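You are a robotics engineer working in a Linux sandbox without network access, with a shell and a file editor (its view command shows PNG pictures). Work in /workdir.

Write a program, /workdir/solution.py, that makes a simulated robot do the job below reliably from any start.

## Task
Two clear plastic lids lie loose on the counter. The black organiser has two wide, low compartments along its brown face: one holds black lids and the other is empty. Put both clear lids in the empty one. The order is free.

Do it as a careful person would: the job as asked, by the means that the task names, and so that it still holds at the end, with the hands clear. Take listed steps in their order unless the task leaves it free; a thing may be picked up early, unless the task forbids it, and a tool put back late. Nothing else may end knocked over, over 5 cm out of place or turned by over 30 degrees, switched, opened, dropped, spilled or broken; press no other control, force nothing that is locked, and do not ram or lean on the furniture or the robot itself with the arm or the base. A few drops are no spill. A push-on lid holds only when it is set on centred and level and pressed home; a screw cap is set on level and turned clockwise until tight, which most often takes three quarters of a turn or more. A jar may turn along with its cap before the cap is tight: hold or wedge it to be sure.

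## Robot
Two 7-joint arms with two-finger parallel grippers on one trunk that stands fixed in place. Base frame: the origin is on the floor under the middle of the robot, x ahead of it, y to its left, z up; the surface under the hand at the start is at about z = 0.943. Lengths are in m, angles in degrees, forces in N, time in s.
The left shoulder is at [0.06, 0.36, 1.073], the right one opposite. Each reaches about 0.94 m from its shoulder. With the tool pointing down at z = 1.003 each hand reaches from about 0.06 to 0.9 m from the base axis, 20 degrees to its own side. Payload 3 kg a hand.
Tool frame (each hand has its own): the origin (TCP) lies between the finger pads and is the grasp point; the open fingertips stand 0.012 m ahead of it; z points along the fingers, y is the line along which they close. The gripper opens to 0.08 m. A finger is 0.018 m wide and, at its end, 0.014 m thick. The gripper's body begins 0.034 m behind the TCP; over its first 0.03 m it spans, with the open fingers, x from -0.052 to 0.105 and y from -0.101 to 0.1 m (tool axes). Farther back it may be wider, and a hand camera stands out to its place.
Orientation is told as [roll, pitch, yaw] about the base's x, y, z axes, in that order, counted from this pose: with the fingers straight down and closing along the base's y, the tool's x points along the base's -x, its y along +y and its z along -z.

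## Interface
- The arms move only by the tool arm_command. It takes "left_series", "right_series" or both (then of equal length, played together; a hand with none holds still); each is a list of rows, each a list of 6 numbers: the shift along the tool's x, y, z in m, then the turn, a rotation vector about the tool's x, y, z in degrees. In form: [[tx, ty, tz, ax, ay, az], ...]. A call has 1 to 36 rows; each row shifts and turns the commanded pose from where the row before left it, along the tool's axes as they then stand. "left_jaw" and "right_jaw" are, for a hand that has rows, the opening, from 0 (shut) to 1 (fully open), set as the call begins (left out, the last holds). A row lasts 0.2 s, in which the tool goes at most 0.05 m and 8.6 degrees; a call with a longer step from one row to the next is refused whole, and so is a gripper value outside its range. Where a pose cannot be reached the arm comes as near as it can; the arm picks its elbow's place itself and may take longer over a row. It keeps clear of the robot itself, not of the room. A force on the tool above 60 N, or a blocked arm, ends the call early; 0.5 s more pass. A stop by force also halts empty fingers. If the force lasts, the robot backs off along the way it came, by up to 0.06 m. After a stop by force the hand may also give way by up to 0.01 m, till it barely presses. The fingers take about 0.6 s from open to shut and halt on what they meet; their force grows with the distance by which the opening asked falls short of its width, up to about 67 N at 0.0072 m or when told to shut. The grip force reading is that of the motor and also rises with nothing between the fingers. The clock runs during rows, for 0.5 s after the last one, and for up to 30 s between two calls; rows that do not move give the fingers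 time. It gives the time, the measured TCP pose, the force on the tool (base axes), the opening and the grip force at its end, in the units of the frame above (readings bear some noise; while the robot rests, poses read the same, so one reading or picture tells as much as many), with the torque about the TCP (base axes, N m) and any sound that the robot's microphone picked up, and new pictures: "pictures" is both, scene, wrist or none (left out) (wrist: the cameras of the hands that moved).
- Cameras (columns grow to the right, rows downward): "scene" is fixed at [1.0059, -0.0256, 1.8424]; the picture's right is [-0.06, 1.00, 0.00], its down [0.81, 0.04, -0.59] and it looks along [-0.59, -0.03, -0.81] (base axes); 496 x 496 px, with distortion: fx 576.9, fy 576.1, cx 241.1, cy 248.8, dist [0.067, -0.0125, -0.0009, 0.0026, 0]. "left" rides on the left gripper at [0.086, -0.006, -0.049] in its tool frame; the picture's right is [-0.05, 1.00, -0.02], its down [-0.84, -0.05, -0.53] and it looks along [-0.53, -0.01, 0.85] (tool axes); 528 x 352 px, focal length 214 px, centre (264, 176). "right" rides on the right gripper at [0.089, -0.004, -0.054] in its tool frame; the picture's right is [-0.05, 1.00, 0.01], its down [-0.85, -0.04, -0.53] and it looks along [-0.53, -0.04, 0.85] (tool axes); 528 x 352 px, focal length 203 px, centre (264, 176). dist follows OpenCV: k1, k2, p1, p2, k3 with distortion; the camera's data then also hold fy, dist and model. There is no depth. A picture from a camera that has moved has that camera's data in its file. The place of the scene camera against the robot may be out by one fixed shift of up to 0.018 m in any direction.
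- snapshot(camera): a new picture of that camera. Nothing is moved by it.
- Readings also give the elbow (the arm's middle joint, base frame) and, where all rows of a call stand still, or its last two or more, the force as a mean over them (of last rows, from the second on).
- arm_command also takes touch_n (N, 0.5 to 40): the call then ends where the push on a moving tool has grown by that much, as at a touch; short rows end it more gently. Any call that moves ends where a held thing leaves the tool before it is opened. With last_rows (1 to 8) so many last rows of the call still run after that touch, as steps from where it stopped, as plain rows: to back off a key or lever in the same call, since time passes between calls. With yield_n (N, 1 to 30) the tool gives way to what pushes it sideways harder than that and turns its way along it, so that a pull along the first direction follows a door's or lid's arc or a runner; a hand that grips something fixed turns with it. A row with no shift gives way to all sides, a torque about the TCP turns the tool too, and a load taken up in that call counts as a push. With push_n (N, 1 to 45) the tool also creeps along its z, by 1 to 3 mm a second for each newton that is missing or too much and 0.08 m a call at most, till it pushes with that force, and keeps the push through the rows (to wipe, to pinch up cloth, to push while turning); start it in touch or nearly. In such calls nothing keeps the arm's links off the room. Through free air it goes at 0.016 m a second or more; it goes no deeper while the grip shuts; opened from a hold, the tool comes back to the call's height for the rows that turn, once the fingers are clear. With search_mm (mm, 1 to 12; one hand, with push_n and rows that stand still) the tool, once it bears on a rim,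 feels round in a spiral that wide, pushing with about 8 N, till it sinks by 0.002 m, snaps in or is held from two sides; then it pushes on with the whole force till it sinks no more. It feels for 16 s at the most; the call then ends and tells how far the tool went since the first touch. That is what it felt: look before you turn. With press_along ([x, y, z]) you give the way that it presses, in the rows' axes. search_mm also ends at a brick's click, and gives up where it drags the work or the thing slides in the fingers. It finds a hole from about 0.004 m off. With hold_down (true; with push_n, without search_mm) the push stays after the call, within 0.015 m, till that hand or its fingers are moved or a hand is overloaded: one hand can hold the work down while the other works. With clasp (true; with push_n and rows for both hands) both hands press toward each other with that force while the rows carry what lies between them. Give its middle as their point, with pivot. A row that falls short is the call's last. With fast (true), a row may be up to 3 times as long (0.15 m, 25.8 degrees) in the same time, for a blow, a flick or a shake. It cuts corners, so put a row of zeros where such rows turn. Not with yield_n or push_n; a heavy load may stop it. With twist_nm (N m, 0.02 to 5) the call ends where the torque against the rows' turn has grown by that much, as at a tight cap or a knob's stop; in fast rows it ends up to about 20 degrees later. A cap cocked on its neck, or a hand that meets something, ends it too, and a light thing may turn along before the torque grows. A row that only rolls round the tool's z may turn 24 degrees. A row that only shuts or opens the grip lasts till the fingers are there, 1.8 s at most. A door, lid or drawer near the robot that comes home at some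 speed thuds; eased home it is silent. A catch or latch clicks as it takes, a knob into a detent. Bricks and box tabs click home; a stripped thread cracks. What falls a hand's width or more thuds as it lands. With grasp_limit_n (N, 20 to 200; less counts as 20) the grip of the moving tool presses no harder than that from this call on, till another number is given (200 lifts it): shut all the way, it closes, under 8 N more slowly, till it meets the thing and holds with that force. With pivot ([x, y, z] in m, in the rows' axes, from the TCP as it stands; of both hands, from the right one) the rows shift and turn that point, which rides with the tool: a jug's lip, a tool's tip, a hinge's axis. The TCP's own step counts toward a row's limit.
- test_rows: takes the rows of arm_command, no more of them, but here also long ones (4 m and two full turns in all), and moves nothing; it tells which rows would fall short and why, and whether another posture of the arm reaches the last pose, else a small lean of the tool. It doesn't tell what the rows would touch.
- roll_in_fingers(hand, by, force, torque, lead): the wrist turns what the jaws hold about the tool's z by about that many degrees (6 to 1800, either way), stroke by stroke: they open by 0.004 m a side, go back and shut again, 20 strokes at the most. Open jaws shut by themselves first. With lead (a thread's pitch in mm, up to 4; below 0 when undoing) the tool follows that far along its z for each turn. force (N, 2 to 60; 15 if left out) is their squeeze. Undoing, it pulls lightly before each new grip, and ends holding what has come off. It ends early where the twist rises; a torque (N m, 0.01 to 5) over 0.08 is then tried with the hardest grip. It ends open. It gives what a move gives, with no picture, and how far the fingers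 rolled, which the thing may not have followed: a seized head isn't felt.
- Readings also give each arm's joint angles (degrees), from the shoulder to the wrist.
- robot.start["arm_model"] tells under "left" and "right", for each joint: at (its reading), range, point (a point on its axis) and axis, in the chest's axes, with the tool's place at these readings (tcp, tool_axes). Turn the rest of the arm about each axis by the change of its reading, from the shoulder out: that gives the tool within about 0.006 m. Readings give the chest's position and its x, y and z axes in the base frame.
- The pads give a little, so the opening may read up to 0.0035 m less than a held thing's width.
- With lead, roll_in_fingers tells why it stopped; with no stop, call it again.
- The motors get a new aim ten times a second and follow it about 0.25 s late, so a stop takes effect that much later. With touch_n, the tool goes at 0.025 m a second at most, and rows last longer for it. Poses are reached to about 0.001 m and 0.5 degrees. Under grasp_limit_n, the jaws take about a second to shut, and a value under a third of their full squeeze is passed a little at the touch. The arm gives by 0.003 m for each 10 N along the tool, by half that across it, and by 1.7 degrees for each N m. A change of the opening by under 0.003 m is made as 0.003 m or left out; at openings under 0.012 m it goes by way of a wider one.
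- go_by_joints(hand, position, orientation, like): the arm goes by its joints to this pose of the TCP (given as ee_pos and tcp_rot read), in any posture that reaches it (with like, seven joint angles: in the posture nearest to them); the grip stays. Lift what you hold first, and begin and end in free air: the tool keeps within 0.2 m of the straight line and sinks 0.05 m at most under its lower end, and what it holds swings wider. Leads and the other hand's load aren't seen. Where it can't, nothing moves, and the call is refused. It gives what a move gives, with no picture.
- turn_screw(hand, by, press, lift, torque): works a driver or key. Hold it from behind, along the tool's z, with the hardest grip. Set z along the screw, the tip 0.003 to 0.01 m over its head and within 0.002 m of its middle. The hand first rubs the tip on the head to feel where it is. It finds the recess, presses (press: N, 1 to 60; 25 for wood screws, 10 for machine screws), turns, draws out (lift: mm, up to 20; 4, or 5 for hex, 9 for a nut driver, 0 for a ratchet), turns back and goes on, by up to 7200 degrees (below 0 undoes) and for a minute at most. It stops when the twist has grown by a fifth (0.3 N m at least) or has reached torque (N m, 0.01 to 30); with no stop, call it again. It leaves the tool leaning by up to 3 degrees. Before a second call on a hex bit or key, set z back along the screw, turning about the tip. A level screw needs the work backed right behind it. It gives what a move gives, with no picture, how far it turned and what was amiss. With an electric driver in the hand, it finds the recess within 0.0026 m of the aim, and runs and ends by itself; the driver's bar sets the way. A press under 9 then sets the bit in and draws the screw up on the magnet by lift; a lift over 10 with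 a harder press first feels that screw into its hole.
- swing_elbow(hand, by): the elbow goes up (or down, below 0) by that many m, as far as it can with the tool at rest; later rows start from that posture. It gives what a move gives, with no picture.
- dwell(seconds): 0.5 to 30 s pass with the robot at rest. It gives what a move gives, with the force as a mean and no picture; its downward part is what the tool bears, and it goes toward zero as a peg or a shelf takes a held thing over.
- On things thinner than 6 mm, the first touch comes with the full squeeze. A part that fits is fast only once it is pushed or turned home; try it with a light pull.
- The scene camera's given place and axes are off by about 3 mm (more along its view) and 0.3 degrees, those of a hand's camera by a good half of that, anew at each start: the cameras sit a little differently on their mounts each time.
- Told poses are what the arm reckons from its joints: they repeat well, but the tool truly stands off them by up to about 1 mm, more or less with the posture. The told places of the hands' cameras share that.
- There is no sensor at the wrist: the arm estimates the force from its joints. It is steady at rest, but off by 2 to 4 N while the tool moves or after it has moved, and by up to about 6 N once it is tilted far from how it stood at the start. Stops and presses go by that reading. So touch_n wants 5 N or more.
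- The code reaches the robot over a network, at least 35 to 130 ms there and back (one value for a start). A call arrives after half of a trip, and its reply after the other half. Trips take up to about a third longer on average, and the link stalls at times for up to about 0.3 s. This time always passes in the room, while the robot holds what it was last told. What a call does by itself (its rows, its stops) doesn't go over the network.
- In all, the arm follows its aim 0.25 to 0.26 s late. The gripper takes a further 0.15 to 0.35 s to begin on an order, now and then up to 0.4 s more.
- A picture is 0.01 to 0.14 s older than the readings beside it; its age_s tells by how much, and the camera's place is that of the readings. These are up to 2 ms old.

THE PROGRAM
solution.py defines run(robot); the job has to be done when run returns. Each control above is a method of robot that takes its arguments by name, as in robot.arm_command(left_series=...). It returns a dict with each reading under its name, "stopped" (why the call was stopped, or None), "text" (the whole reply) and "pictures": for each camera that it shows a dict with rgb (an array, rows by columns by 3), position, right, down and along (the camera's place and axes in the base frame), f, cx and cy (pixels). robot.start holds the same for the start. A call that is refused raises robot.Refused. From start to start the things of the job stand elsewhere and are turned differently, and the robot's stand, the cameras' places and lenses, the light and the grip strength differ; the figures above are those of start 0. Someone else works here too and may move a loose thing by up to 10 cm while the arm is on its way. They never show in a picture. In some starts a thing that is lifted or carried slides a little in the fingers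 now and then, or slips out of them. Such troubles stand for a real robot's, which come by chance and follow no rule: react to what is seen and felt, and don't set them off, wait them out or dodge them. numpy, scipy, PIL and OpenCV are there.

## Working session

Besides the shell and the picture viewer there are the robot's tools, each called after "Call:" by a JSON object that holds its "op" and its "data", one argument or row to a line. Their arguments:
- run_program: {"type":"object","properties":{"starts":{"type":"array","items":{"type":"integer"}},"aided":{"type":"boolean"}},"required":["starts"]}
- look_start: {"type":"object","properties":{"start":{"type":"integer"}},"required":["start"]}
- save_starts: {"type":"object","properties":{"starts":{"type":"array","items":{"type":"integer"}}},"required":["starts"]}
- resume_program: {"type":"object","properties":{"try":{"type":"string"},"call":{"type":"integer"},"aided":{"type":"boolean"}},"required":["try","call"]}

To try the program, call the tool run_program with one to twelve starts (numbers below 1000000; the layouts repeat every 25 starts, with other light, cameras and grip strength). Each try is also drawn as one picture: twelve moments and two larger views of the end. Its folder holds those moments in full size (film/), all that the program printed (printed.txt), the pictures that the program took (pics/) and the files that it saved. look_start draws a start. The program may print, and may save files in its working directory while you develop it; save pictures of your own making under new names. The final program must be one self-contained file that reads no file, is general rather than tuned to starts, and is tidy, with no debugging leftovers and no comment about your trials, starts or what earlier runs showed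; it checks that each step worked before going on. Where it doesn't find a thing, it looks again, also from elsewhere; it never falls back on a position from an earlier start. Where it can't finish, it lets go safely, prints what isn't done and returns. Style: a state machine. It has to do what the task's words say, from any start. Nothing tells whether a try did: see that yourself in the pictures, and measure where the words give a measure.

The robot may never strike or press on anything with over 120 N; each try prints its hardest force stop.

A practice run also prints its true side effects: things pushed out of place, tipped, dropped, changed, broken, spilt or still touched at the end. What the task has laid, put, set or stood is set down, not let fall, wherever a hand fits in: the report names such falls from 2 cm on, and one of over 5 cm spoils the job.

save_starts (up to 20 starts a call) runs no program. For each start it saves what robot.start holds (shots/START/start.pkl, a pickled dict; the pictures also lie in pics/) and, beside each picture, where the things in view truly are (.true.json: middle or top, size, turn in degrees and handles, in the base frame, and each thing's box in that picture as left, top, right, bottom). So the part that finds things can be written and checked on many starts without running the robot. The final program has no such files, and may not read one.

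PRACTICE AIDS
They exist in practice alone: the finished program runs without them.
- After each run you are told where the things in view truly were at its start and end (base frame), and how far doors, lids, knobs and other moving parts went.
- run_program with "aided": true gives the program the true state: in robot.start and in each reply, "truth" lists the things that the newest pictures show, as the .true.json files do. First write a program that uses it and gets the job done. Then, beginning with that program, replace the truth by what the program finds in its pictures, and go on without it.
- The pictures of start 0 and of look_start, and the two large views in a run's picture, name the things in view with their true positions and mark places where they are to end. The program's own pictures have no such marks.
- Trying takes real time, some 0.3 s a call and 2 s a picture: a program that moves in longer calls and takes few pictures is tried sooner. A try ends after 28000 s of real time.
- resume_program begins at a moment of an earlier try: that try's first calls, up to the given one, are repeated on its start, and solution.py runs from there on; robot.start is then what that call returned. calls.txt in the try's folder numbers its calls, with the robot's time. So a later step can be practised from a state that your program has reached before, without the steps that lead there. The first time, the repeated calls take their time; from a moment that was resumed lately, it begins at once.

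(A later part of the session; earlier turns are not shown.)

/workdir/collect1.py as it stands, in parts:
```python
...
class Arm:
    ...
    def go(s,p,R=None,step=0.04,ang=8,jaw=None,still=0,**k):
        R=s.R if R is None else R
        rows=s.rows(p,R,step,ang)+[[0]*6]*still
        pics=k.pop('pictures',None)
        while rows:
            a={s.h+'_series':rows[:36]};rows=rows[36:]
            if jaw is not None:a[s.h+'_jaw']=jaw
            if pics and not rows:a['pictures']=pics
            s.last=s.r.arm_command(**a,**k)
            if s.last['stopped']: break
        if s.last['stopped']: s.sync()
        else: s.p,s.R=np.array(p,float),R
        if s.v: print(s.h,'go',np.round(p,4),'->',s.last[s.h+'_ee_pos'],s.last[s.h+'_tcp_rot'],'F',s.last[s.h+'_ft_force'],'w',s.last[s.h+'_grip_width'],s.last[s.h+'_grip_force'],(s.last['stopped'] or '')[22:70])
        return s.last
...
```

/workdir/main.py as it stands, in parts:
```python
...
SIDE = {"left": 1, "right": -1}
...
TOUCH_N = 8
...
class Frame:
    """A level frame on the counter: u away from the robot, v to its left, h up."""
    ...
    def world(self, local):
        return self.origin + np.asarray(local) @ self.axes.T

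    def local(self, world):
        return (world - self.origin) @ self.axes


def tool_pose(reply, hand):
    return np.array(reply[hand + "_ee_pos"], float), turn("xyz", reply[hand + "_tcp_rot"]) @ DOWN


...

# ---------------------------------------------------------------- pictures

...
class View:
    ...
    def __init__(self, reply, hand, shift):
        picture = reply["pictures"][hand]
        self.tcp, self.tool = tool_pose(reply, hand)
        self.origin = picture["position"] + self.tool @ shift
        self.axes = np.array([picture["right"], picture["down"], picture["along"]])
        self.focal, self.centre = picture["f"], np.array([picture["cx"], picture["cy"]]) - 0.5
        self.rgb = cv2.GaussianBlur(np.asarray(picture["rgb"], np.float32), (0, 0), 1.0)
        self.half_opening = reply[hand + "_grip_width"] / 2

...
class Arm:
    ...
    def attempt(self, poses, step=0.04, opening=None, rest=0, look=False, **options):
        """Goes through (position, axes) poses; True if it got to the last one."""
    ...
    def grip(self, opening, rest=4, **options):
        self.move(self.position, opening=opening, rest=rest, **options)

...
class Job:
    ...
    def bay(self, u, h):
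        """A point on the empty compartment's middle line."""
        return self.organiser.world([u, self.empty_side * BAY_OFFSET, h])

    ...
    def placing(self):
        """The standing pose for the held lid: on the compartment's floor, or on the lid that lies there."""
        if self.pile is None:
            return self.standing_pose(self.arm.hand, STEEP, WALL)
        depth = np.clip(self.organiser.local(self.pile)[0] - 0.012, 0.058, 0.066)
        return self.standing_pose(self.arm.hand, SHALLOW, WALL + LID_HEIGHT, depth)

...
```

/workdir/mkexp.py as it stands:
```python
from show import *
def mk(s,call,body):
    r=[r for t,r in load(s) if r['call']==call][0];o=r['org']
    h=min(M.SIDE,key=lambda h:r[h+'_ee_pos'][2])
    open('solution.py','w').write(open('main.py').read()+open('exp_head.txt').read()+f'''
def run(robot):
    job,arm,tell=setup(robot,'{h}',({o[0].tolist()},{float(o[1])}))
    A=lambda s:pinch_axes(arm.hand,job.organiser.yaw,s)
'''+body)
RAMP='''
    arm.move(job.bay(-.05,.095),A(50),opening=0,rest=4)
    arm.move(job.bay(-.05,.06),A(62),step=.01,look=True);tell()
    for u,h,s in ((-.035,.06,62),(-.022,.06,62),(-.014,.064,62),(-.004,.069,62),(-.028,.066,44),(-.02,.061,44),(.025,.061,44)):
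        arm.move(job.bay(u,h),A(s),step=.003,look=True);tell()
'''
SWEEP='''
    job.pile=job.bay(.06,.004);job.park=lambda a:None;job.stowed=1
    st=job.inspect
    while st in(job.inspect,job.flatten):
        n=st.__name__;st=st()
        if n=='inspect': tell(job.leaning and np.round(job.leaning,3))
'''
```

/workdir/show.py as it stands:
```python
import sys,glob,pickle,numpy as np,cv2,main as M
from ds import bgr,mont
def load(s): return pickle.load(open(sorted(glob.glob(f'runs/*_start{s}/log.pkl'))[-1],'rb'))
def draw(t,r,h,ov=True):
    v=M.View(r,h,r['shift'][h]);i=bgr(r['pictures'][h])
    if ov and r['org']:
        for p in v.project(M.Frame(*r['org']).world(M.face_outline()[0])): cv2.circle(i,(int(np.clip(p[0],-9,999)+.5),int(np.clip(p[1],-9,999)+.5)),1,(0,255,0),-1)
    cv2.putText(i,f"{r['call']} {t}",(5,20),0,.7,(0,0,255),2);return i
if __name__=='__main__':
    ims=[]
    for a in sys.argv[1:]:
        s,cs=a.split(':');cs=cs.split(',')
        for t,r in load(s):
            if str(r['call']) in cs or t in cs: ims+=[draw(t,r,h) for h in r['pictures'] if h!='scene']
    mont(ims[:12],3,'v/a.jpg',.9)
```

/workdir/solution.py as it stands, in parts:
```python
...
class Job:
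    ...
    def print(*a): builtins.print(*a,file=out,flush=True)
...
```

Call:
{"op": "run_program", "data": {
  "starts": [212,213,107,203,214,220,208,217],
  "aided": true
}}

```text
start 212: the program ran to its end; ended at 568 s after 204 calls; force stops 0; side effects: none; picture: runs/048_start212/film.png
truly, at the start (base frame, m): clear lid middle [0.63, -0.21, 0.955], turned 34.0 degrees; organiser front left bay top [0.848, -0.062, 0.95], turned -82.0 degrees; clear lid middle [0.701, -0.053, 0.955], turned 170.0 degrees
truly, at the end (base frame, m): clear lid middle [0.888, -0.053, 0.959], turned 33.0 degrees; organiser front left bay top [0.858, -0.055, 0.95], turned -91.0 degrees; clear lid middle [0.812, -0.052, 0.992], turned -46.0 degrees; clear plastic cup middle [0.569, -0.676, 0.998], turned 10.0 degrees
truly, parts that move: top counter chest drawer slides from 0 (shut) to 475 (open) mm: 0 at the start, 0 to 0 on the way, 0 at the end; second counter chest drawer slides from 0 (shut) to 475 (open) mm: 0 at the start, 0 to 0 on the way, 0 at the end
Not done: 1 of 2 clear lids not seen lying in the compartment.

start 213: the program ran to its end; ended at 243 s after 91 calls; force stops 0; side effects: none; picture: runs/048_start213/film.png
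truly, at the start (base frame, m): clear lid middle [0.335, -0.129, 0.944], turned -88.0 degrees; organiser front left bay top [0.642, 0.024, 0.938], turned -94.0 degrees; clear lid middle [0.327, 0.135, 0.944], turned -100.0 degrees; black lid middle [0.621, -0.119, 1.027], turned -116.0 degrees; black lid middle [0.621, -0.118, 1.019], turned 98.0 degrees; black lid middle [0.621, -0.118, 1.011], turned -4.0 degrees; paper cup middle [0.758, -0.126, 1.105], turned -12.0 degrees; black lid middle [0.621, -0.118, 1.003], turned 143.0 degrees; paper cup middle [0.758, -0.126, 1.096], turned -57.0 degrees; black lid middle [0.621, -0.118, 0.995], turned -26.0 degrees; black lid middle [0.621, -0.117, 0.987], turned 8.0 degrees; paper cup middle [0.765, -0.021, 1.105], turned 169.0 degrees; black lid middle [0.621, -0.117, 0.979], turned 86.0 degrees; paper cup middle [0.765, -0.021, 1.096], turned -168.0 degrees; black lid middle [0.621, -0.117, 0.971], turned -83.0 degrees; black lid middle [0.621, -0.117, 0.963], turned -139.0 degrees
truly, at the end (base frame, m): clear lid middle [0.623, 0.03, 0.958], turned -99.0 degrees; organiser front left bay top [0.642, 0.024, 0.938], turned -94.0 degrees; clear lid middle [0.645, 0.029, 0.948], turned -109.0 degrees; clear plastic cup middle [0.452, -0.588, 0.987], turned 5.0 degrees; clear plastic cup middle [0.551, -0.503, 0.987], turned -62.0 degrees; paper cup middle [0.572, 0.57, 0.98], turned -51.0 degrees; lid middle [0.623, -0.765, 1.144], turned -88.0 degrees; clear plastic cup middle [0.616, -0.644, 0.987], turned -59.0 degrees
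truly, parts that move: top counter chest drawer slides from 0 (shut) to 475 (open) mm: 0 at the start, 0 to 0 on the way, 0 at the end; second counter chest drawer slides from 0 (shut) to 475 (open) mm: 0 at the start, 0 to 0 on the way, 0 at the end
Done: both clear lids lie in the compartment that was empty.

start 107: the program ran to its end; ended at 259 s after 98 calls; force stops 0; side effects: none; picture: runs/048_start107/film.png
truly, at the start (base frame, m): clear lid middle [0.505, -0.051, 0.947], turned -23.0 degrees; organiser front left bay top [0.671, 0.092, 0.941], turned -80.0 degrees; clear lid middle [0.508, 0.309, 0.947], turned -131.0 degrees; black lid middle [0.685, -0.051, 1.03], turned -102.0 degrees; black lid middle [0.685, -0.051, 1.022], turned 111.0 degrees; black lid middle [0.684, -0.051, 1.014], turned 10.0 degrees; black lid middle [0.684, -0.051, 1.006], turned 157.0 degrees; black lid middle [0.684, -0.05, 0.998], turned -12.0 degrees; black lid middle [0.684, -0.05, 0.99], turned 21.0 degrees; black lid middle [0.684, -0.05, 0.982], turned 100.0 degrees; black lid middle [0.684, -0.05, 0.974], turned -69.0 degrees; paper cup middle [0.82, -0.025, 1.108], turned 2.0 degrees; black lid middle [0.684, -0.05, 0.966], turned -125.0 degrees; black lid middle [0.684, -0.05, 0.958], turned -1.0 degrees; black lid middle [0.684, -0.05, 0.95], turned -102.0 degrees; paper cup middle [0.801, 0.078, 1.108], turned -177.0 degrees
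truly, at the end (base frame, m): clear lid middle [0.69, 0.1, 0.951], turned -24.0 degrees; organiser front left bay top [0.671, 0.092, 0.941], turned -80.0 degrees; clear lid middle [0.655, 0.092, 0.962], turned -119.0 degrees; clear plastic cup middle [0.552, -0.561, 0.99], turned -41.0 degrees; paper cup middle [0.584, 0.625, 0.983], turned -39.0 degrees; lid middle [0.711, -0.683, 1.147], turned -84.0 degrees; clear plastic cup middle [0.695, -0.416, 0.99], turned -47.0 degrees
truly, parts that move: top counter chest drawer slides from 0 (shut) to 475 (open) mm: 0 at the start, 0 to 0 on the way, 0 at the end; second counter chest drawer slides from 0 (shut) to 475 (open) mm: 0 at the start, 0 to 0 on the way, 0 at the end
Done: both clear lids lie in the compartment that was empty.

start 203: the program ran to its end; ended at 257 s after 93 calls; force stops 0; side effects: none; picture: runs/048_start203/film.png
truly, at the start (base frame, m): clear lid middle [0.648, -0.084, 0.957], turned 88.0 degrees; organiser front left bay top [0.87, 0.189, 0.951], turned -81.0 degrees; clear lid middle [0.588, 0.107, 0.957], turned -29.0 degrees
truly, at the end (base frame, m): clear lid middle [0.888, 0.188, 0.961], turned 84.0 degrees; organiser front left bay top [0.87, 0.189, 0.951], turned -81.0 degrees; clear lid middle [0.858, 0.187, 0.972], turned -25.0 degrees; clear plastic cup middle [0.479, -0.617, 1.0], turned -63.0 degrees; clear plastic cup middle [0.586, -0.466, 1.0], turned -43.0 degrees; lid middle [0.671, -0.747, 1.157], turned -90.0 degrees
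truly, parts that move: top counter chest drawer slides from 0 (shut) to 475 (open) mm: 0 at the start, 0 to 0 on the way, 0 at the end; second counter chest drawer slides from 0 (shut) to 475 (open) mm: 0 at the start, 0 to 0 on the way, 0 at the end
Done: both clear lids lie in the compartment that was empty.

start 214: the program ran to its end; ended at 281 s after 103 calls; force stops 0; side effects: none; picture: runs/048_start214/film.png
truly, at the start (base frame, m): clear lid middle [0.624, -0.011, 0.952], turned -5.0 degrees; organiser front left bay top [0.834, -0.079, 0.947], turned -81.0 degrees; clear lid middle [0.694, 0.205, 0.952], turned -102.0 degrees
truly, at the end (base frame, m): clear lid middle [0.828, -0.072, 0.956], turned 11.0 degrees; organiser front left bay top [0.834, -0.079, 0.947], turned -81.0 degrees; clear lid middle [0.813, -0.073, 0.966], turned -91.0 degrees; clear plastic cup middle [0.582, -0.55, 0.995], turned -58.0 degrees; clear plastic cup middle [0.461, -0.675, 0.995], turned -64.0 degrees
truly, parts that move: top counter chest drawer slides from 0 (shut) to 475 (open) mm: 0 at the start, 0 to 0 on the way, 0 at the end; second counter chest drawer slides from 0 (shut) to 475 (open) mm: 0 at the start, 0 to 0 on the way, 0 at the end
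Done: both clear lids lie in the compartment that was empty.

start 220: the program ran to its end; ended at 229 s after 87 calls; force stops 0; side effects: none; picture: runs/048_start220/film.png
truly, at the start (base frame, m): clear lid middle [0.509, 0.029, 0.943], turned -144.0 degrees; organiser front left bay top [0.644, 0.085, 0.938], turned -79.0 degrees; clear lid middle [0.343, 0.186, 0.943], turned -75.0 degrees; black lid middle [0.66, -0.058, 1.026], turned -102.0 degrees; black lid middle [0.659, -0.058, 1.018], turned 112.0 degrees; black lid middle [0.659, -0.057, 1.01], turned 11.0 degrees; black lid middle [0.659, -0.057, 1.002], turned 157.0 degrees; black lid middle [0.659, -0.057, 0.994], turned -12.0 degrees; paper cup middle [0.795, -0.031, 1.105], turned 3.0 degrees; black lid middle [0.659, -0.057, 0.986], turned 22.0 degrees; paper cup middle [0.795, -0.031, 1.095], turned -42.0 degrees; black lid middle [0.659, -0.057, 0.978], turned 101.0 degrees; paper cup middle [0.795, -0.031, 1.086], turned -87.0 degrees; paper cup middle [0.775, 0.073, 1.105], turned -176.0 degrees; black lid middle [0.659, -0.056, 0.97], turned -68.0 degrees; black lid middle [0.659, -0.056, 0.963], turned -124.0 degrees
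truly, at the end (base frame, m): clear lid middle [0.63, 0.088, 0.958], turned -135.0 degrees; organiser front left bay top [0.644, 0.085, 0.938], turned -79.0 degrees; clear lid middle [0.662, 0.097, 0.947], turned -105.0 degrees; clear plastic cup middle [0.55, -0.577, 0.986], turned -27.0 degrees; clear plastic cup middle [0.639, -0.438, 0.986], turned -91.0 degrees
truly, parts that move: second counter chest drawer slides from 0 (shut) to 475 (open) mm: 0 at the start, 0 to 0 on the way, 0 at the end; top counter chest drawer slides from 0 (shut) to 475 (open) mm: 0 at the start, 0 to 0 on the way, 0 at the end
Done: both clear lids lie in the compartment that was empty.

start 208: the program ran to its end; ended at 311 s after 113 calls; force stops 0; side effects: none; picture: runs/048_start208/film.png
truly, at the start (base frame, m): clear lid middle [0.559, -0.036, 0.943], turned -68.0 degrees; organiser front left bay top [0.821, 0.2, 0.938], turned -90.0 degrees; clear lid middle [0.647, 0.149, 0.943], turned -40.0 degrees; paper cup middle [0.573, 0.546, 0.98], turned -123.0 degrees
truly, at the end (base frame, m): clear lid middle [0.817, 0.194, 0.947], turned -94.0 degrees; organiser front left bay top [0.821, 0.2, 0.938], turned -90.0 degrees; clear lid middle [0.802, 0.195, 0.957], turned -46.0 degrees; paper cup middle [0.573, 0.546, 0.98], turned -123.0 degrees; clear plastic cup middle [0.507, -0.666, 0.987], turned -55.0 degrees; clear plastic cup middle [0.676, -0.498, 0.987], turned -85.0 degrees
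truly, parts that move: top counter chest drawer slides from 0 (shut) to 475 (open) mm: 0 at the start, 0 to 0 on the way, 0 at the end; second counter chest drawer slides from 0 (shut) to 475 (open) mm: 0 at the start, 0 to 0 on the way, 0 at the end
Done: both clear lids lie in the compartment that was empty.

start 217: the program ran to its end; ended at 367 s after 136 calls; force stops 0; side effects: none; picture: runs/048_start217/film.png
truly, at the start (base frame, m): clear lid middle [0.646, -0.269, 0.941], turned -46.0 degrees; organiser front left bay top [0.881, -0.02, 0.935], turned -72.0 degrees; clear lid middle [0.69, 0.159, 0.941], turned 134.0 degrees
truly, at the end (base frame, m): clear lid middle [0.861, -0.026, 0.956], turned -23.0 degrees; organiser front left bay top [0.881, -0.02, 0.935], turned -72.0 degrees; clear lid middle [0.883, -0.01, 0.945], turned 160.0 degrees; clear plastic cup middle [0.531, -0.633, 0.984], turned -37.0 degrees; clear plastic cup middle [0.662, -0.443, 0.984], turned -146.0 degrees
truly, parts that move: top counter chest drawer slides from 0 (shut) to 475 (open) mm: 0 at the start, 0 to 0 on the way, 0 at the end; second counter chest drawer slides from 0 (shut) to 475 (open) mm: 0 at the start, 0 to 0 on the way, 0 at the end
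Done: both clear lids lie in the compartment that was empty.
```

```bash
cd /workdir && sed 's/"the force on the tool.*//' runs/048_start212/trace.txt | cut -c1-200 | sed -E 's/(haze 0\.[0-9]{2})[0-9]*/\1/g'; for f in runs/04[78]*/trace.txt; do echo "$f flatten $(grep -c flatten $f) stops $(grep -c 'stopped in' $f) slides $(grep -c slide $f)"; done
```

```text
0 survey l  [[0.63, -0.21], [0.71, -0.05]]  fit 0.44[-1  1] fit 0.44[ 3 -7] fit 0.04UP[ 0 -4]
3 measure l   
16 recover l   
19 survey l  [[0.62, -0.22], [0.7, -0.05]]  fit 0.40[8 2] fit 0.35[ 1 -5] fit 0.05UP[-2 -3] fit 0.06UP[  6 -10] fit 0.06[ 9 13]
22 locate r  [([0.3075, -0.2112], '', 0.61, 0.0036)] 
23 locate r  [([0.3783, -0.0545], '', 0.65, 0.0046)] 
24 slide r    -36 0.211 fit 0.56[-2  0] fit 0.42[-2  0]
30 locate r  [([0.1349, -0.0913], '', 0.61, 0.0022)] 
31 slide r    -1 0.125 fit 0.55[ 0 -2] fit 0.10[-5 -1]
35 locate r  [([0.1351, -0.0912], '', 0.64, 0.0023)] 
36 slide r    -1 0.125 fit 0.55[ 0 -2] fit 0.40[ 0 -2]
42 locate r  [([0.0098, -0.0923], '', 0.67, 0.0017)] 
43 pinch l 0.0043   fit 0.67[3 0]
53 lift l   
55 carry l 0.004 [([-0.0, -0.008, 0.024], 63)] 
56 stand l   
60 flatten l 0.0  
63 inspect l  [([0.052, 0.066, 0.014], 0), ([-0.078, 0.095, 0.01], 0)]  fit 0.79[-18  -4] haze 0.45 haze 0.44 haze 0.45 haze 0.45
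67 slide r   (0.072, 0, 20) 0 0.055 fit 0.69[1 0]
73 locate r  [([0.3248, -0.0575], '', 0.68, 0.0041)] 
74 slide r    0 0.190 fit 0.53[0 0] fit 0.37[0 0]
80 locate r  [([0.1354, -0.0614], '', 0.68, 0.0023)] 
81 slide r    12 0.129 fit 0.47[ 1 -1] fit 0.39[ 1 -2]
87 locate r  [([0.0105, -0.0912], '', 0.66, 0.0022)] 
88 pinch l 0.004   fit 0.71[4 1]
98 lift l   
100 carry l 0.004 [([0.001, -0.011, 0.025], 68)] 
101 stand l   
   call 107 [('stopped in row 11 (left hand)', 
105 flatten l 0.004  
108 inspect l  [([0.054, 0.077, 0.014], 0), ([-0.076, 0.083, 0.029], 140)]  fit 0.79[-18   7] haze 0.42 haze 0.42 haze 0.43 haze 0.43
110 flatten l 0.0  
114 inspect l  [([0.062, 0.075, 0.014], 0), ([-0.098, 0.086, 0.01], 180)]  fit 0.76[-10   6] haze 0.41 haze 0.41 haze 0.41 haze 0.42
118 survey l  [[0.69, -0.06]]  fit 0.36UP[ 0 -3] fit 0.06UP[ 1 -3] fit 0.05UP[-2 -8] fit 0.04UP[-8  2]
121 locate r  [([0.3603, -0.066], 'UP', 0.56, 0.004)] 
122 slide r   (0.0, -90, 18) 75 0.030 fit 0.66UP[ 0 -1]
127 locate r  [([0.3525, -0.0965], 'UP', 0.52, 0.0044)] 
128 slide r   (0.072, 0, 20) 0 0.055 fit 0.76UP[1 0]
134 locate r  [([0.2931, -0.0995], 'UP', 0.53, 0.0038)] 
135 slide r    -4 0.158 fit 0.74UP[0 0] fit 0.45UP[0 0]
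141 locate r  [([0.1354, -0.0917], 'UP', 0.6, 9.0)] 
142 slide r    -15 0.129 fit 0.80UP[-1 -2] fit 0.49UP[-1 -2]
148 locate r  [([0.0104, -0.0614], 'UP', 0.81, 0.0023)] 
149 pinch l 0.005   fit 0.65UP[4 1]
164 lift l   
166 carry l 0.005 [([-0.003, -0.012, 0.025], 72)] 
167 stand l   
171 flatten l 0.0  
175 inspect l  [([0.141, 0.066, 0.014], 0), ([0.064, 0.072, 0.047], 48)]  fit 0.16[ -6 -31] haze 0.45 haze 0.29 haze 0.14 haze 0.14
177 flatten l 0.0  
181 inspect l  [([0.141, 0.066, 0.014], 0), ([0.064, 0.073, 0.047], 48)]  ning [ 0.038  0.092 52.403] fit 0.17[ -8 -28] haze 0.41 haze 0.37 haze 0.17 haze 
183 flatten l 0.0  
186 inspect l  [([0.141, 0.066, 0.014], 0), ([0.064, 0.072, 0.047], 48)]  ning [ 0.069  0.075 45.335] fit 0.16UP[-4 -2] haze 0.10 haze 0.13 haze 0.10 haze 
188 flatten l 0.0  
191 inspect l  [([0.141, 0.066, 0.014], 0), ([0.065, 0.072, 0.047], 48)]  ning [ 0.04   0.066 52.539] fit 0.17[ -8 -28] haze 0.43 haze 0.23 haze 0.22 haze 0.
195 survey l  []  fit 0.12UP[10  3] fit 0.05UP[-7  2] fit 0.04UP[ -5 -10]
198 survey l  []  fit 0.07UP[ -4 -10] fit 0.05UP[ 2 -4] fit 0.06UP[ 3 13]
201 survey l  []  fit 0.11UP[12  6] fit 0.08UP[-13  -5]
runs/047_start119/trace.txt flatten 2 stops 0 slides 5
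runs/047_start121/trace.txt flatten 2 stops 0 slides 8
runs/047_start212/trace.txt flatten 0 stops 0 slides 0
runs/047_start213/trace.txt flatten 0 stops 0 slides 0
runs/047_start216/trace.txt flatten 2 stops 0 slides 5
runs/047_start225/trace.txt flatten 2 stops 0 slides 5
runs/047_start240/trace.txt flatten 2 stops 0 slides 4
runs/047_start318/trace.txt flatten 2 stops 0 slides 6
runs/048_start107/trace.txt flatten 2 stops 0 slides 5
runs/048_start203/trace.txt flatten 2 stops 0 slides 4
runs/048_start208/trace.txt flatten 2 stops 0 slides 5
runs/048_start212/trace.txt flatten 7 stops 1 slides 10
runs/048_start213/trace.txt flatten 2 stops 1 slides 2
runs/048_start214/trace.txt flatten 2 stops 0 slides 4
runs/048_start217/trace.txt flatten 2 stops 0 slides 6
runs/048_start220/trace.txt flatten 2 stops 0 slides 4
```

```bash
cd /workdir && cat > t17.py <<'E'
import pickle,glob,sys,numpy as np,cv2
from main import *
np.set_printoptions(suppress=True,precision=3,linewidth=200)
L=pickle.load(open(f'runs/{sys.argv[1]}/log.pkl','rb'))
calls=[c for a in sys.argv[2:] for c in range(int(a.split('-')[0]),int(a.split('-')[1])+1)]
ims=[];mm=lambda x:(np.array(x)*1e3).round().astype(int).tolist()
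for s,r in L:
    b=[t for t in r.get('truth',[]) if 'bay' in t['name']]
    if b:
        yaw=[v for k,v in b[0].items() if 'yaw' in k or 'turn' in k][0]+90
        T=Frame(np.array(b[0]['top'])-[0,0,.004],yaw);T=Frame(T.world([-.070,-.064,0]),yaw)
    if r['call'] in calls:
        h=min(SIDE,key=lambda h:r[h+'_ee_pos'][2])
        O=Frame(*r['org']);p,a=tool_pose(r,h)
        print(r['call'],s,'tcp',mm(T.local(p)),r[h+'_grip_width'],'org',mm(T.local(O.world([0,.067,0]))),round(O.yaw-T.yaw,1),'F',(np.array(r[h+'_ft_force'])@T.axes).round(),[(mm(T.local(np.array(t['centre']))),t['tilt']) for t in r.get('truth',[]) if t['name']=='clear lid' and r.get('pictures')])
        if r.get('pictures'): ims.append(cv2.putText(np.asarray(r['pictures'][h]['rgb'])[:,:,::-1].copy(),str(r['call']),(5,20),0,.7,(0,0,255),2))
while len(ims)%3: ims.append(ims[0]*0)
cv2.imwrite('v/a.jpg',cv2.resize(np.vstack([np.hstack(ims[i:i+3]) for i in range(0,len(ims),3)]),None,fx=.94,fy=.94))
E
python3 t17.py 048_start212 101-117 167-177; grep -B2 -A2 "stopped in" runs/048_start213/trace.txt | cut -c1-150
```

```text
101 carry tcp [-97, 66, 114] 0.004 org [4, 65, -1] -0.1 F [-1. -2.  0.] [([56, 64, 13], 0), ([-94, 67, 87], 68)]
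102 stand tcp [-11, 65, 128] 0.004 org [4, 65, -1] -0.1 F [-0. -2.  0.] [([56, 64, 13], 0), ([2, 66, 105], 44)]
103 stand tcp [13, 64, 84] 0.004 org [4, 65, -1] -0.1 F [-1. -1.  2.] []
104 stand tcp [14, 64, 83] 0.068 org [4, 65, -1] -0.1 F [-1. -1.  0.] []
105 stand tcp [-21, 65, 111] 0.068 org [4, 65, -1] -0.1 F [-1. -3. -2.] []
106 flatten tcp [-11, 56, 95] 0.0043 org [40, 59, -1] 1.9 F [ 1. -2.  1.] []
107 flatten tcp [3, 52, 80] 0.0043 org [52, 55, -1] 2.9 F [-1. -1.  0.] []
108 flatten tcp [42, 53, 91] 0.004 org [47, 53, -1] 3.9 F [-1. -1.  0.] []
109 inspect tcp [17, 50, 169] 0.0043 org [47, 53, -1] 3.9 F [ 1. -2. -2.] []
110 inspect tcp [17, 51, 169] 0.0799 org [47, 53, -1] 3.9 F [ 1. -2.  0.] [([100, 67, 13], 0), ([-30, 64, 28], 140)]
111 flatten tcp [-3, 50, 94] 0.0 org [47, 53, -1] 3.9 F [ 1. -1. -0.] []
112 flatten tcp [31, 52, 64] 0.0 org [47, 53, -1] 3.9 F [-0. -2. -1.] []
113 flatten tcp [35, 53, 87] 0.0 org [38, 54, -1] 3.9 F [-1. -2. -1.] []
114 flatten tcp [33, 53, 89] 0.0 org [38, 54, -1] 3.9 F [-1. -2. -0.] []
115 inspect tcp [8, 52, 170] 0.0 org [38, 54, -1] 3.9 F [ 1. -2. -1.] []
116 inspect tcp [8, 51, 170] 0.0799 org [38, 54, -1] 3.9 F [ 1. -2. -0.] [([99, 66, 13], 0), ([-61, 66, 9], 180)]
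117 inspect tcp [-271, 73, 269] 0.0799 org [38, 54, -1] 3.9 F [-1. -3.  0.] []
167 carry tcp [-101, 73, 113] 0.005 org [-1, 73, -1] 0.0 F [ 1. -0. -0.] [([99, 66, 13], 0), ([-100, 70, 86], 72)]
168 stand tcp [-4, 64, 128] 0.005 org [3, 64, -1] 0.2 F [ 1. -2.  1.] [([99, 66, 13], 0), ([8, 61, 104], 48)]
169 stand tcp [21, 65, 84] 0.005 org [3, 64, -1] 0.2 F [ 1. -1.  1.] []
170 stand tcp [21, 65, 84] 0.0677 org [3, 64, -1] 0.2 F [ 0. -1.  2.] []
171 stand tcp [-15, 64, 111] 0.0677 org [3, 64, -1] 0.2 F [-1. -2. -1.] []
172 flatten tcp [-47, 64, 94] 0.0 org [3, 64, -1] 0.2 F [-0. -2.  0.] []
173 flatten tcp [-14, 65, 65] 0.0 org [3, 64, -1] 0.2 F [ 1. -1.  0.] []
174 flatten tcp [-43, 54, 87] 0.0 org [-40, 55, -1] 5.2 F [-1. -2.  1.] []
175 flatten tcp [-45, 54, 89] 0.0 org [-40, 55, -1] 5.2 F [-1. -2.  0.] []
176 inspect tcp [-71, 52, 170] 0.0 org [-40, 55, -1] 5.2 F [ 2. -2. -1.] []
177 inspect tcp [-70, 52, 170] 0.0795 org [-40, 55, -1] 5.2 F [ 2. -1. -0.] [([101, 67, 13], 0), ([24, 65, 46], 48)]
76 lift l   
78 carry l 0.0048 [([0.0, -0.013, 0.025], 71)] 
   call 81 [('stopped in row 11 (left hand)', "the force on the tool changed by as much as was asked; the commanded pose now lies on the row's line, a
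79 stand l   
83 flatten l 0.0  
```

View /workdir/v/a.jpg

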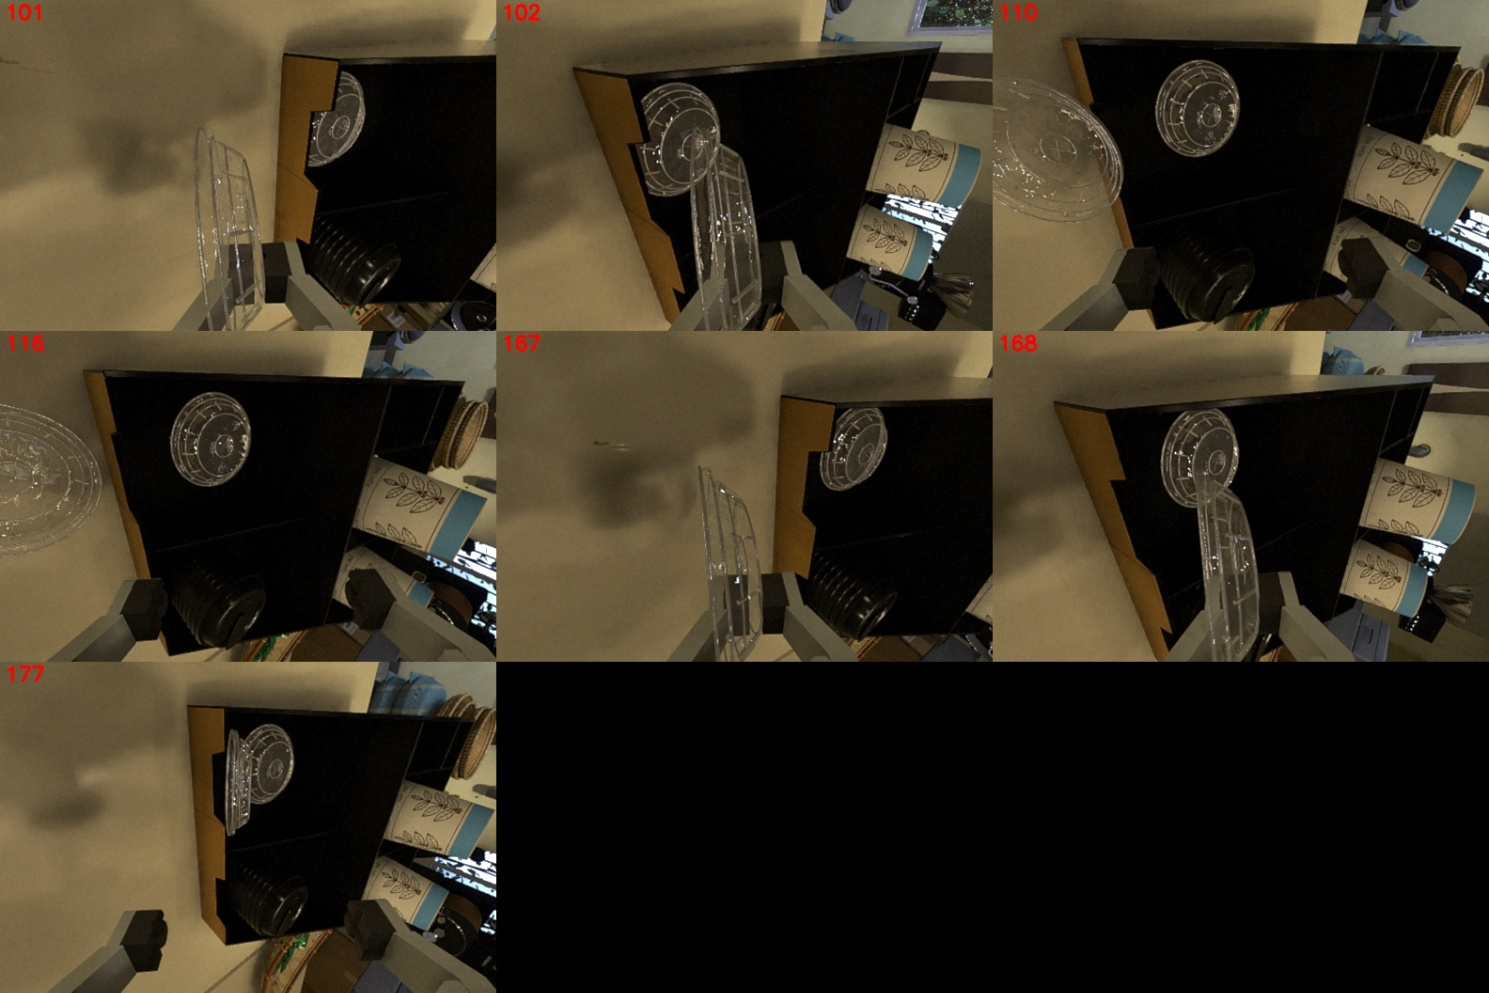

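```bash
cd /workdir && cat > e1.py <<'E'
from mkexp import *
import glob,pickle,mkexp,sys
mkexp.load=lambda s:pickle.load(open('runs/048_start212/log.pkl','rb'))
mk(212,102,f'''
    job.pile=job.bay(.058,.004)
    position,axes,_,_=job.placing()
    arm.attempt([(position, axes)], step=0.005, touch_n=TOUCH_N,look=True);tell('down')
    arm.grip(0.068, grasp_limit_n=200,look=True);tell('open')
    arm.attempt([(position - 0.045 * axes[:, 2], axes)], step=0.008,look=True,opening={sys.argv[1]});tell('back')
    arm.grip(0, grasp_limit_n=200,look=True);tell('shut')
''')
E
python3 e1.py 0.068
```

```text
(no output)
```

Call:
{"op": "resume_program", "data": {
  "try": "048_start212",
  "call": 102,
  "aided": true
}}

```text
start 212: the program ran to its end; ended at 259 s after 4 calls; force stops 0; side effects: the hand isn't clear of clear lid; picture: runs/049_start212/film.png
truly, at the start (base frame, m): clear lid middle [0.63, -0.21, 0.955], turned 34.0 degrees; organiser front left bay top [0.848, -0.062, 0.95], turned -82.0 degrees; clear lid middle [0.701, -0.053, 0.955], turned 170.0 degrees
truly, at the end (base frame, m): clear lid middle [0.839, -0.063, 0.959], turned 48.0 degrees; organiser front left bay top [0.848, -0.062, 0.95], turned -82.0 degrees; clear lid middle [0.8, -0.068, 1.001], turned 174.0 degrees; black lid middle [0.856, -0.206, 1.038], turned -105.0 degrees; black lid middle [0.855, -0.206, 1.03], turned 109.0 degrees; black lid middle [0.855, -0.205, 1.022], turned 8.0 degrees; black lid middle [0.855, -0.205, 1.014], turned 154.0 degrees; black lid middle [0.855, -0.205, 1.006], turned -15.0 degrees; black lid middle [0.855, -0.205, 0.998], turned 19.0 degrees; black lid middle [0.855, -0.204, 0.99], turned 98.0 degrees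; black lid middle [0.855, -0.204, 0.982], turned -71.0 degrees; black cup organiser middle [0.917, -0.119, 1.029], turned -82.0 degrees; paper cup middle [0.978, -0.082, 1.117], turned -179.0 degrees; paper cup middle [0.992, -0.186, 1.117], turned 0.0 degrees; top counter chest drawer middle [0.578, 0.066, 0.809], slid to 0.0 (shut 0.0, open 0.475); clear plastic cup middle [0.569, -0.676, 0.998], turned 10.0 degrees
truly, parts that move: top counter chest drawer slides from 0 (shut) to 475 (open) mm: 0 at the start, 0 to 0 on the way, 0 at the end
down [10. 67. 85.] 0.004 [([55, 67, 14], 0), ([23, 68, 63], 42)]
open [ 9. 67. 84.] 0.068 [([57, 67, 14], 0), ([18, 67, 56], 31)]
back [-26.  67. 112.] 0.068 [([57, 67, 14], 0), ([18, 67, 56], 31)]
shut [-26.  67. 112.] 0.0 [([57, 67, 14], 0), ([18, 67, 56], 31)]
```

```bash
cd /workdir && python3 e1.py 0.08
```

```text
(no output)
```

Call:
{"op": "resume_program", "data": {
  "try": "048_start212",
  "call": 102,
  "aided": true
}}

```text
start 212: the program ran to its end; ended at 259 s after 4 calls; force stops 0; side effects: the hand isn't clear of clear lid; picture: runs/050_start212/film.png
truly, at the start (base frame, m): clear lid middle [0.63, -0.21, 0.955], turned 34.0 degrees; organiser front left bay top [0.848, -0.062, 0.95], turned -82.0 degrees; clear lid middle [0.701, -0.053, 0.955], turned 170.0 degrees
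truly, at the end (base frame, m): clear lid middle [0.839, -0.063, 0.959], turned 48.0 degrees; organiser front left bay top [0.848, -0.062, 0.95], turned -82.0 degrees; clear lid middle [0.8, -0.068, 1.001], turned 174.0 degrees; black lid middle [0.856, -0.206, 1.038], turned -105.0 degrees; black lid middle [0.855, -0.206, 1.03], turned 109.0 degrees; black lid middle [0.855, -0.205, 1.022], turned 8.0 degrees; black lid middle [0.855, -0.205, 1.014], turned 154.0 degrees; black lid middle [0.855, -0.205, 1.006], turned -15.0 degrees; black lid middle [0.855, -0.205, 0.998], turned 19.0 degrees; black lid middle [0.855, -0.204, 0.99], turned 98.0 degrees; black lid middle [0.855, -0.204, 0.982], turned -71.0 degrees; black cup organiser middle [0.917, -0.119, 1.029], turned -82.0 degrees; paper cup middle [0.978, -0.082, 1.117], turned -179.0 degrees; paper cup middle [0.992, -0.186, 1.117], turned 0.0 degrees; top counter chest drawer middle [0.578, 0.066, 0.809], slid to 0.0 (shut 0.0, open 0.475); clear plastic cup middle [0.569, -0.676, 0.998], turned 10.0 degrees
truly, parts that move: top counter chest drawer slides from 0 (shut) to 475 (open) mm: 0 at the start, 0 to 0 on the way, 0 at the end
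down [10. 67. 85.] 0.004 [([55, 67, 14], 0), ([23, 68, 63], 42)]
open [ 9. 67. 84.] 0.068 [([57, 67, 14], 0), ([18, 67, 56], 31)]
back [-26.  67. 112.] 0.0799 [([57, 67, 14], 0), ([18, 67, 56], 31)]
shut [-26.  67. 112.] 0.0 [([57, 67, 14], 0), ([18, 67, 56], 31)]
```

```bash
cd /workdir && cat > e2.py <<'E'
from mkexp import *
import glob,pickle,mkexp,sys
mkexp.load=lambda s:pickle.load(open('runs/048_start212/log.pkl','rb'))
mk(212,102,sys.argv[1])
E
python3 e2.py "
    arm.move(arm.position,look=True);tell('now')
"
```

```text
(no output)
```

Call:
{"op": "resume_program", "data": {
  "try": "048_start212",
  "call": 105,
  "aided": true
}}

```text
start 212: the program ran to its end; ended at 258 s after 1 calls; force stops 0; side effects: clear lid is still touched; picture: runs/051_start212/film.png
truly, at the start (base frame, m): clear lid middle [0.63, -0.21, 0.955], turned 34.0 degrees; organiser front left bay top [0.848, -0.062, 0.95], turned -82.0 degrees; clear lid middle [0.701, -0.053, 0.955], turned 170.0 degrees
truly, at the end (base frame, m): clear lid middle [0.842, -0.064, 0.959], turned 48.0 degrees; organiser front left bay top [0.848, -0.062, 0.95], turned -82.0 degrees; clear lid middle [0.769, -0.083, 1.015], turned 157.0 degrees; black lid middle [0.856, -0.206, 1.038], turned -105.0 degrees; black lid middle [0.856, -0.206, 1.03], turned 109.0 degrees; black lid middle [0.855, -0.205, 1.022], turned 8.0 degrees; black lid middle [0.855, -0.205, 1.014], turned 154.0 degrees; black lid middle [0.855, -0.205, 1.006], turned -15.0 degrees; black lid middle [0.855, -0.205, 0.998], turned 19.0 degrees; black lid middle [0.855, -0.204, 0.99], turned 98.0 degrees; black lid middle [0.855, -0.204, 0.982], turned -71.0 degrees; black cup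 organiser middle [0.917, -0.119, 1.029], turned -82.0 degrees; paper cup middle [0.978, -0.082, 1.117], turned -179.0 degrees; paper cup middle [0.992, -0.186, 1.117], turned 0.0 degrees; top counter chest drawer middle [0.578, 0.066, 0.809], slid to 0.0 (shut 0.0, open 0.475); clear plastic cup middle [0.569, -0.676, 0.998], turned 10.0 degrees
truly, parts that move: top counter chest drawer slides from 0 (shut) to 475 (open) mm: 0 at the start, 0 to 0 on the way, 0 at the end
now [-25.  67. 111.] 0.068 [([60, 65, 14], 0), ([-15, 57, 70], 40)]
```

Call:
{"op": "resume_program", "data": {
  "try": "048_start212",
  "call": 104,
  "aided": true
}}

```text
start 212: the program ran to its end; ended at 256 s after 1 calls; force stops 0; side effects: clear lid is still touched; picture: runs/052_start212/film.png
truly, at the start (base frame, m): clear lid middle [0.63, -0.21, 0.955], turned 34.0 degrees; organiser front left bay top [0.848, -0.062, 0.95], turned -82.0 degrees; clear lid middle [0.701, -0.053, 0.955], turned 170.0 degrees
truly, at the end (base frame, m): clear lid middle [0.842, -0.064, 0.959], turned 48.0 degrees; clear lid middle [0.803, -0.079, 0.998], turned 159.0 degrees; black lid middle [0.855, -0.205, 1.022], turned 8.0 degrees; black lid middle [0.855, -0.205, 1.014], turned 154.0 degrees; black lid middle [0.856, -0.206, 1.03], turned 109.0 degrees; black lid middle [0.855, -0.205, 1.006], turned -15.0 degrees; black lid middle [0.856, -0.206, 1.038], turned -105.0 degrees; black lid middle [0.855, -0.205, 0.998], turned 19.0 degrees; black lid middle [0.855, -0.204, 0.99], turned 98.0 degrees; black lid middle [0.855, -0.204, 0.982], turned -71.0 degrees; black cup organiser middle [0.917, -0.119, 1.029], turned -82.0 degrees; paper cup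 middle [0.978, -0.082, 1.117], turned -179.0 degrees; paper cup middle [0.992, -0.186, 1.117], turned 0.0 degrees; top counter chest drawer middle [0.578, 0.066, 0.809], slid to 0.0 (shut 0.0, open 0.475); clear plastic cup middle [0.569, -0.676, 0.998], turned 10.0 degrees; clear plastic cup middle [0.653, -0.574, 0.998], turned -139.0 degrees
truly, parts that move: top counter chest drawer slides from 0 (shut) to 475 (open) mm: 0 at the start, 0 to 0 on the way, 0 at the end
now [10. 67. 84.] 0.068 [([60, 65, 14], 0), ([19, 56, 53], 25)]
```

```bash
cd /workdir && python3 e2.py "
    position,axes=arm.position,arm.axes
    arm.attempt([(position - axes @ [0,0.02*arm.side,0.047], axes)], step=0.008,look=True,opening=.08);tell('back')
    arm.grip(0, grasp_limit_n=200,look=True);tell('shut')
    job.pile=job.bay(.06,.004);job.park=lambda a:None;job.stowed=1;job.pile_haze=.45;job.leaning=.02,.067,SHALLOW
    st=job.flatten
    while st in(job.inspect,job.flatten):
        n=st.__name__;st=st()
        if n=='inspect': tell(job.leaning and np.round(job.leaning,3))
"
```

```text
(no output)
```

Call:
{"op": "resume_program", "data": {
  "try": "048_start212",
  "call": 104,
  "aided": true
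}}

```text
start 212: the program ran to its end; ended at 298 s after 13 calls; force stops 0; side effects: organiser was pushed out of place; paper cup was pushed out of place; paper cup was pushed out of place; paper cup was pushed out of place; paper cup was pushed out of place; paper cup was pushed out of place; picture: runs/053_start212/film.png
truly, at the start (base frame, m): clear lid middle [0.63, -0.21, 0.955], turned 34.0 degrees; organiser front left bay top [0.848, -0.062, 0.95], turned -82.0 degrees; clear lid middle [0.701, -0.053, 0.955], turned 170.0 degrees
truly, at the end (base frame, m): clear lid middle [0.822, -0.063, 0.959], turned 43.0 degrees; organiser front left bay top [0.792, -0.065, 0.95], turned -84.0 degrees; clear lid middle [0.771, -0.054, 0.971], turned 43.0 degrees; black lid middle [0.796, -0.21, 1.038], turned -107.0 degrees; black lid middle [0.796, -0.21, 1.03], turned 107.0 degrees; black lid middle [0.795, -0.21, 1.022], turned 6.0 degrees; paper cup middle [0.922, -0.09, 1.117], turned 179.0 degrees; paper cup middle [0.922, -0.09, 1.107], turned -159.0 degrees; black lid middle [0.795, -0.209, 1.014], turned 152.0 degrees; black lid middle [0.795, -0.209, 1.006], turned -17.0 degrees; black lid middle [0.795, -0.209, 0.998], turned 17.0 degrees; black cup organiser middle [0.859, -0.125, 1.029], turned -84.0 degrees; black lid middle [0.795, -0.209, 0.99], turned 96.0 degrees; black lid middle [0.795, -0.208, 0.982], turned -73.0 degrees; black lid middle [0.795, -0.208, 0.975], turned -130.0 degrees; black lid middle [0.795, -0.208, 0.967], turned -6.0 degrees
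truly, parts that move: top counter chest drawer slides from 0 (shut) to 475 (open) mm: 0 at the start, 0 to 0 on the way, 0 at the end
back [-40.  67.  97.] 0.0799 [([60, 65, 14], 0), ([-28, 59, 66], 22)]
shut [-39.  67.  98.] 0.0139 [([60, 66, 14], 0), ([-14, 57, 78], 38)]
[ 0.02   0.067 38.   ] [-30.  67. 170.] 0.0799 [([29, 71, 14], 0), ([-23, 86, 34], 178)]
[ 0.02   0.067 38.   ] [-30.  67. 170.] 0.0799 [([40, 69, 14], 0), ([-9, 85, 26], 158)]
```

```bash
cd /workdir && ls runs/05[0-3]_start212/pics; python3 -c "
import cv2,glob,numpy as np
fs=[sorted(glob.glob('runs/052_start212/pics/*left.png'))[-1]]+[f for f in sorted(glob.glob('runs/053_start212/pics/*left.png')) if '/000' not in f][:2]+[[f for f in sorted(glob.glob('runs/050_start212/pics/*left.png')) if '/000' not in f][1]]
print(fs)
I=[cv2.resize(np.clip(cv2.imread(f)[60:,60:400]*1.6,0,255).astype('uint8'),None,fx=2.1,fy=2.1,interpolation=cv2.INTER_CUBIC) for f in fs]
cv2.imwrite('v/a.jpg',np.vstack([np.hstack(I[:2]),np.hstack(I[2:])]))"
```

```text
runs/050_start212/pics:
133_left.json
133_left.png
134_left.json
134_left.png
135_left.json
135_left.png
136_left.json
136_left.png
137_left.json
137_left.png

runs/051_start212/pics:
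137_left.json
137_left.png

runs/052_start212/pics:
136_left.json
136_left.png

runs/053_start212/pics:
136_left.json
136_left.png
137_left.json
137_left.png
143_left.json
143_left.png
151_left.json
151_left.png
['runs/052_start212/pics/136_left.png', 'runs/053_start212/pics/136_left.png', 'runs/053_start212/pics/137_left.png', 'runs/050_start212/pics/134_left.png']
```

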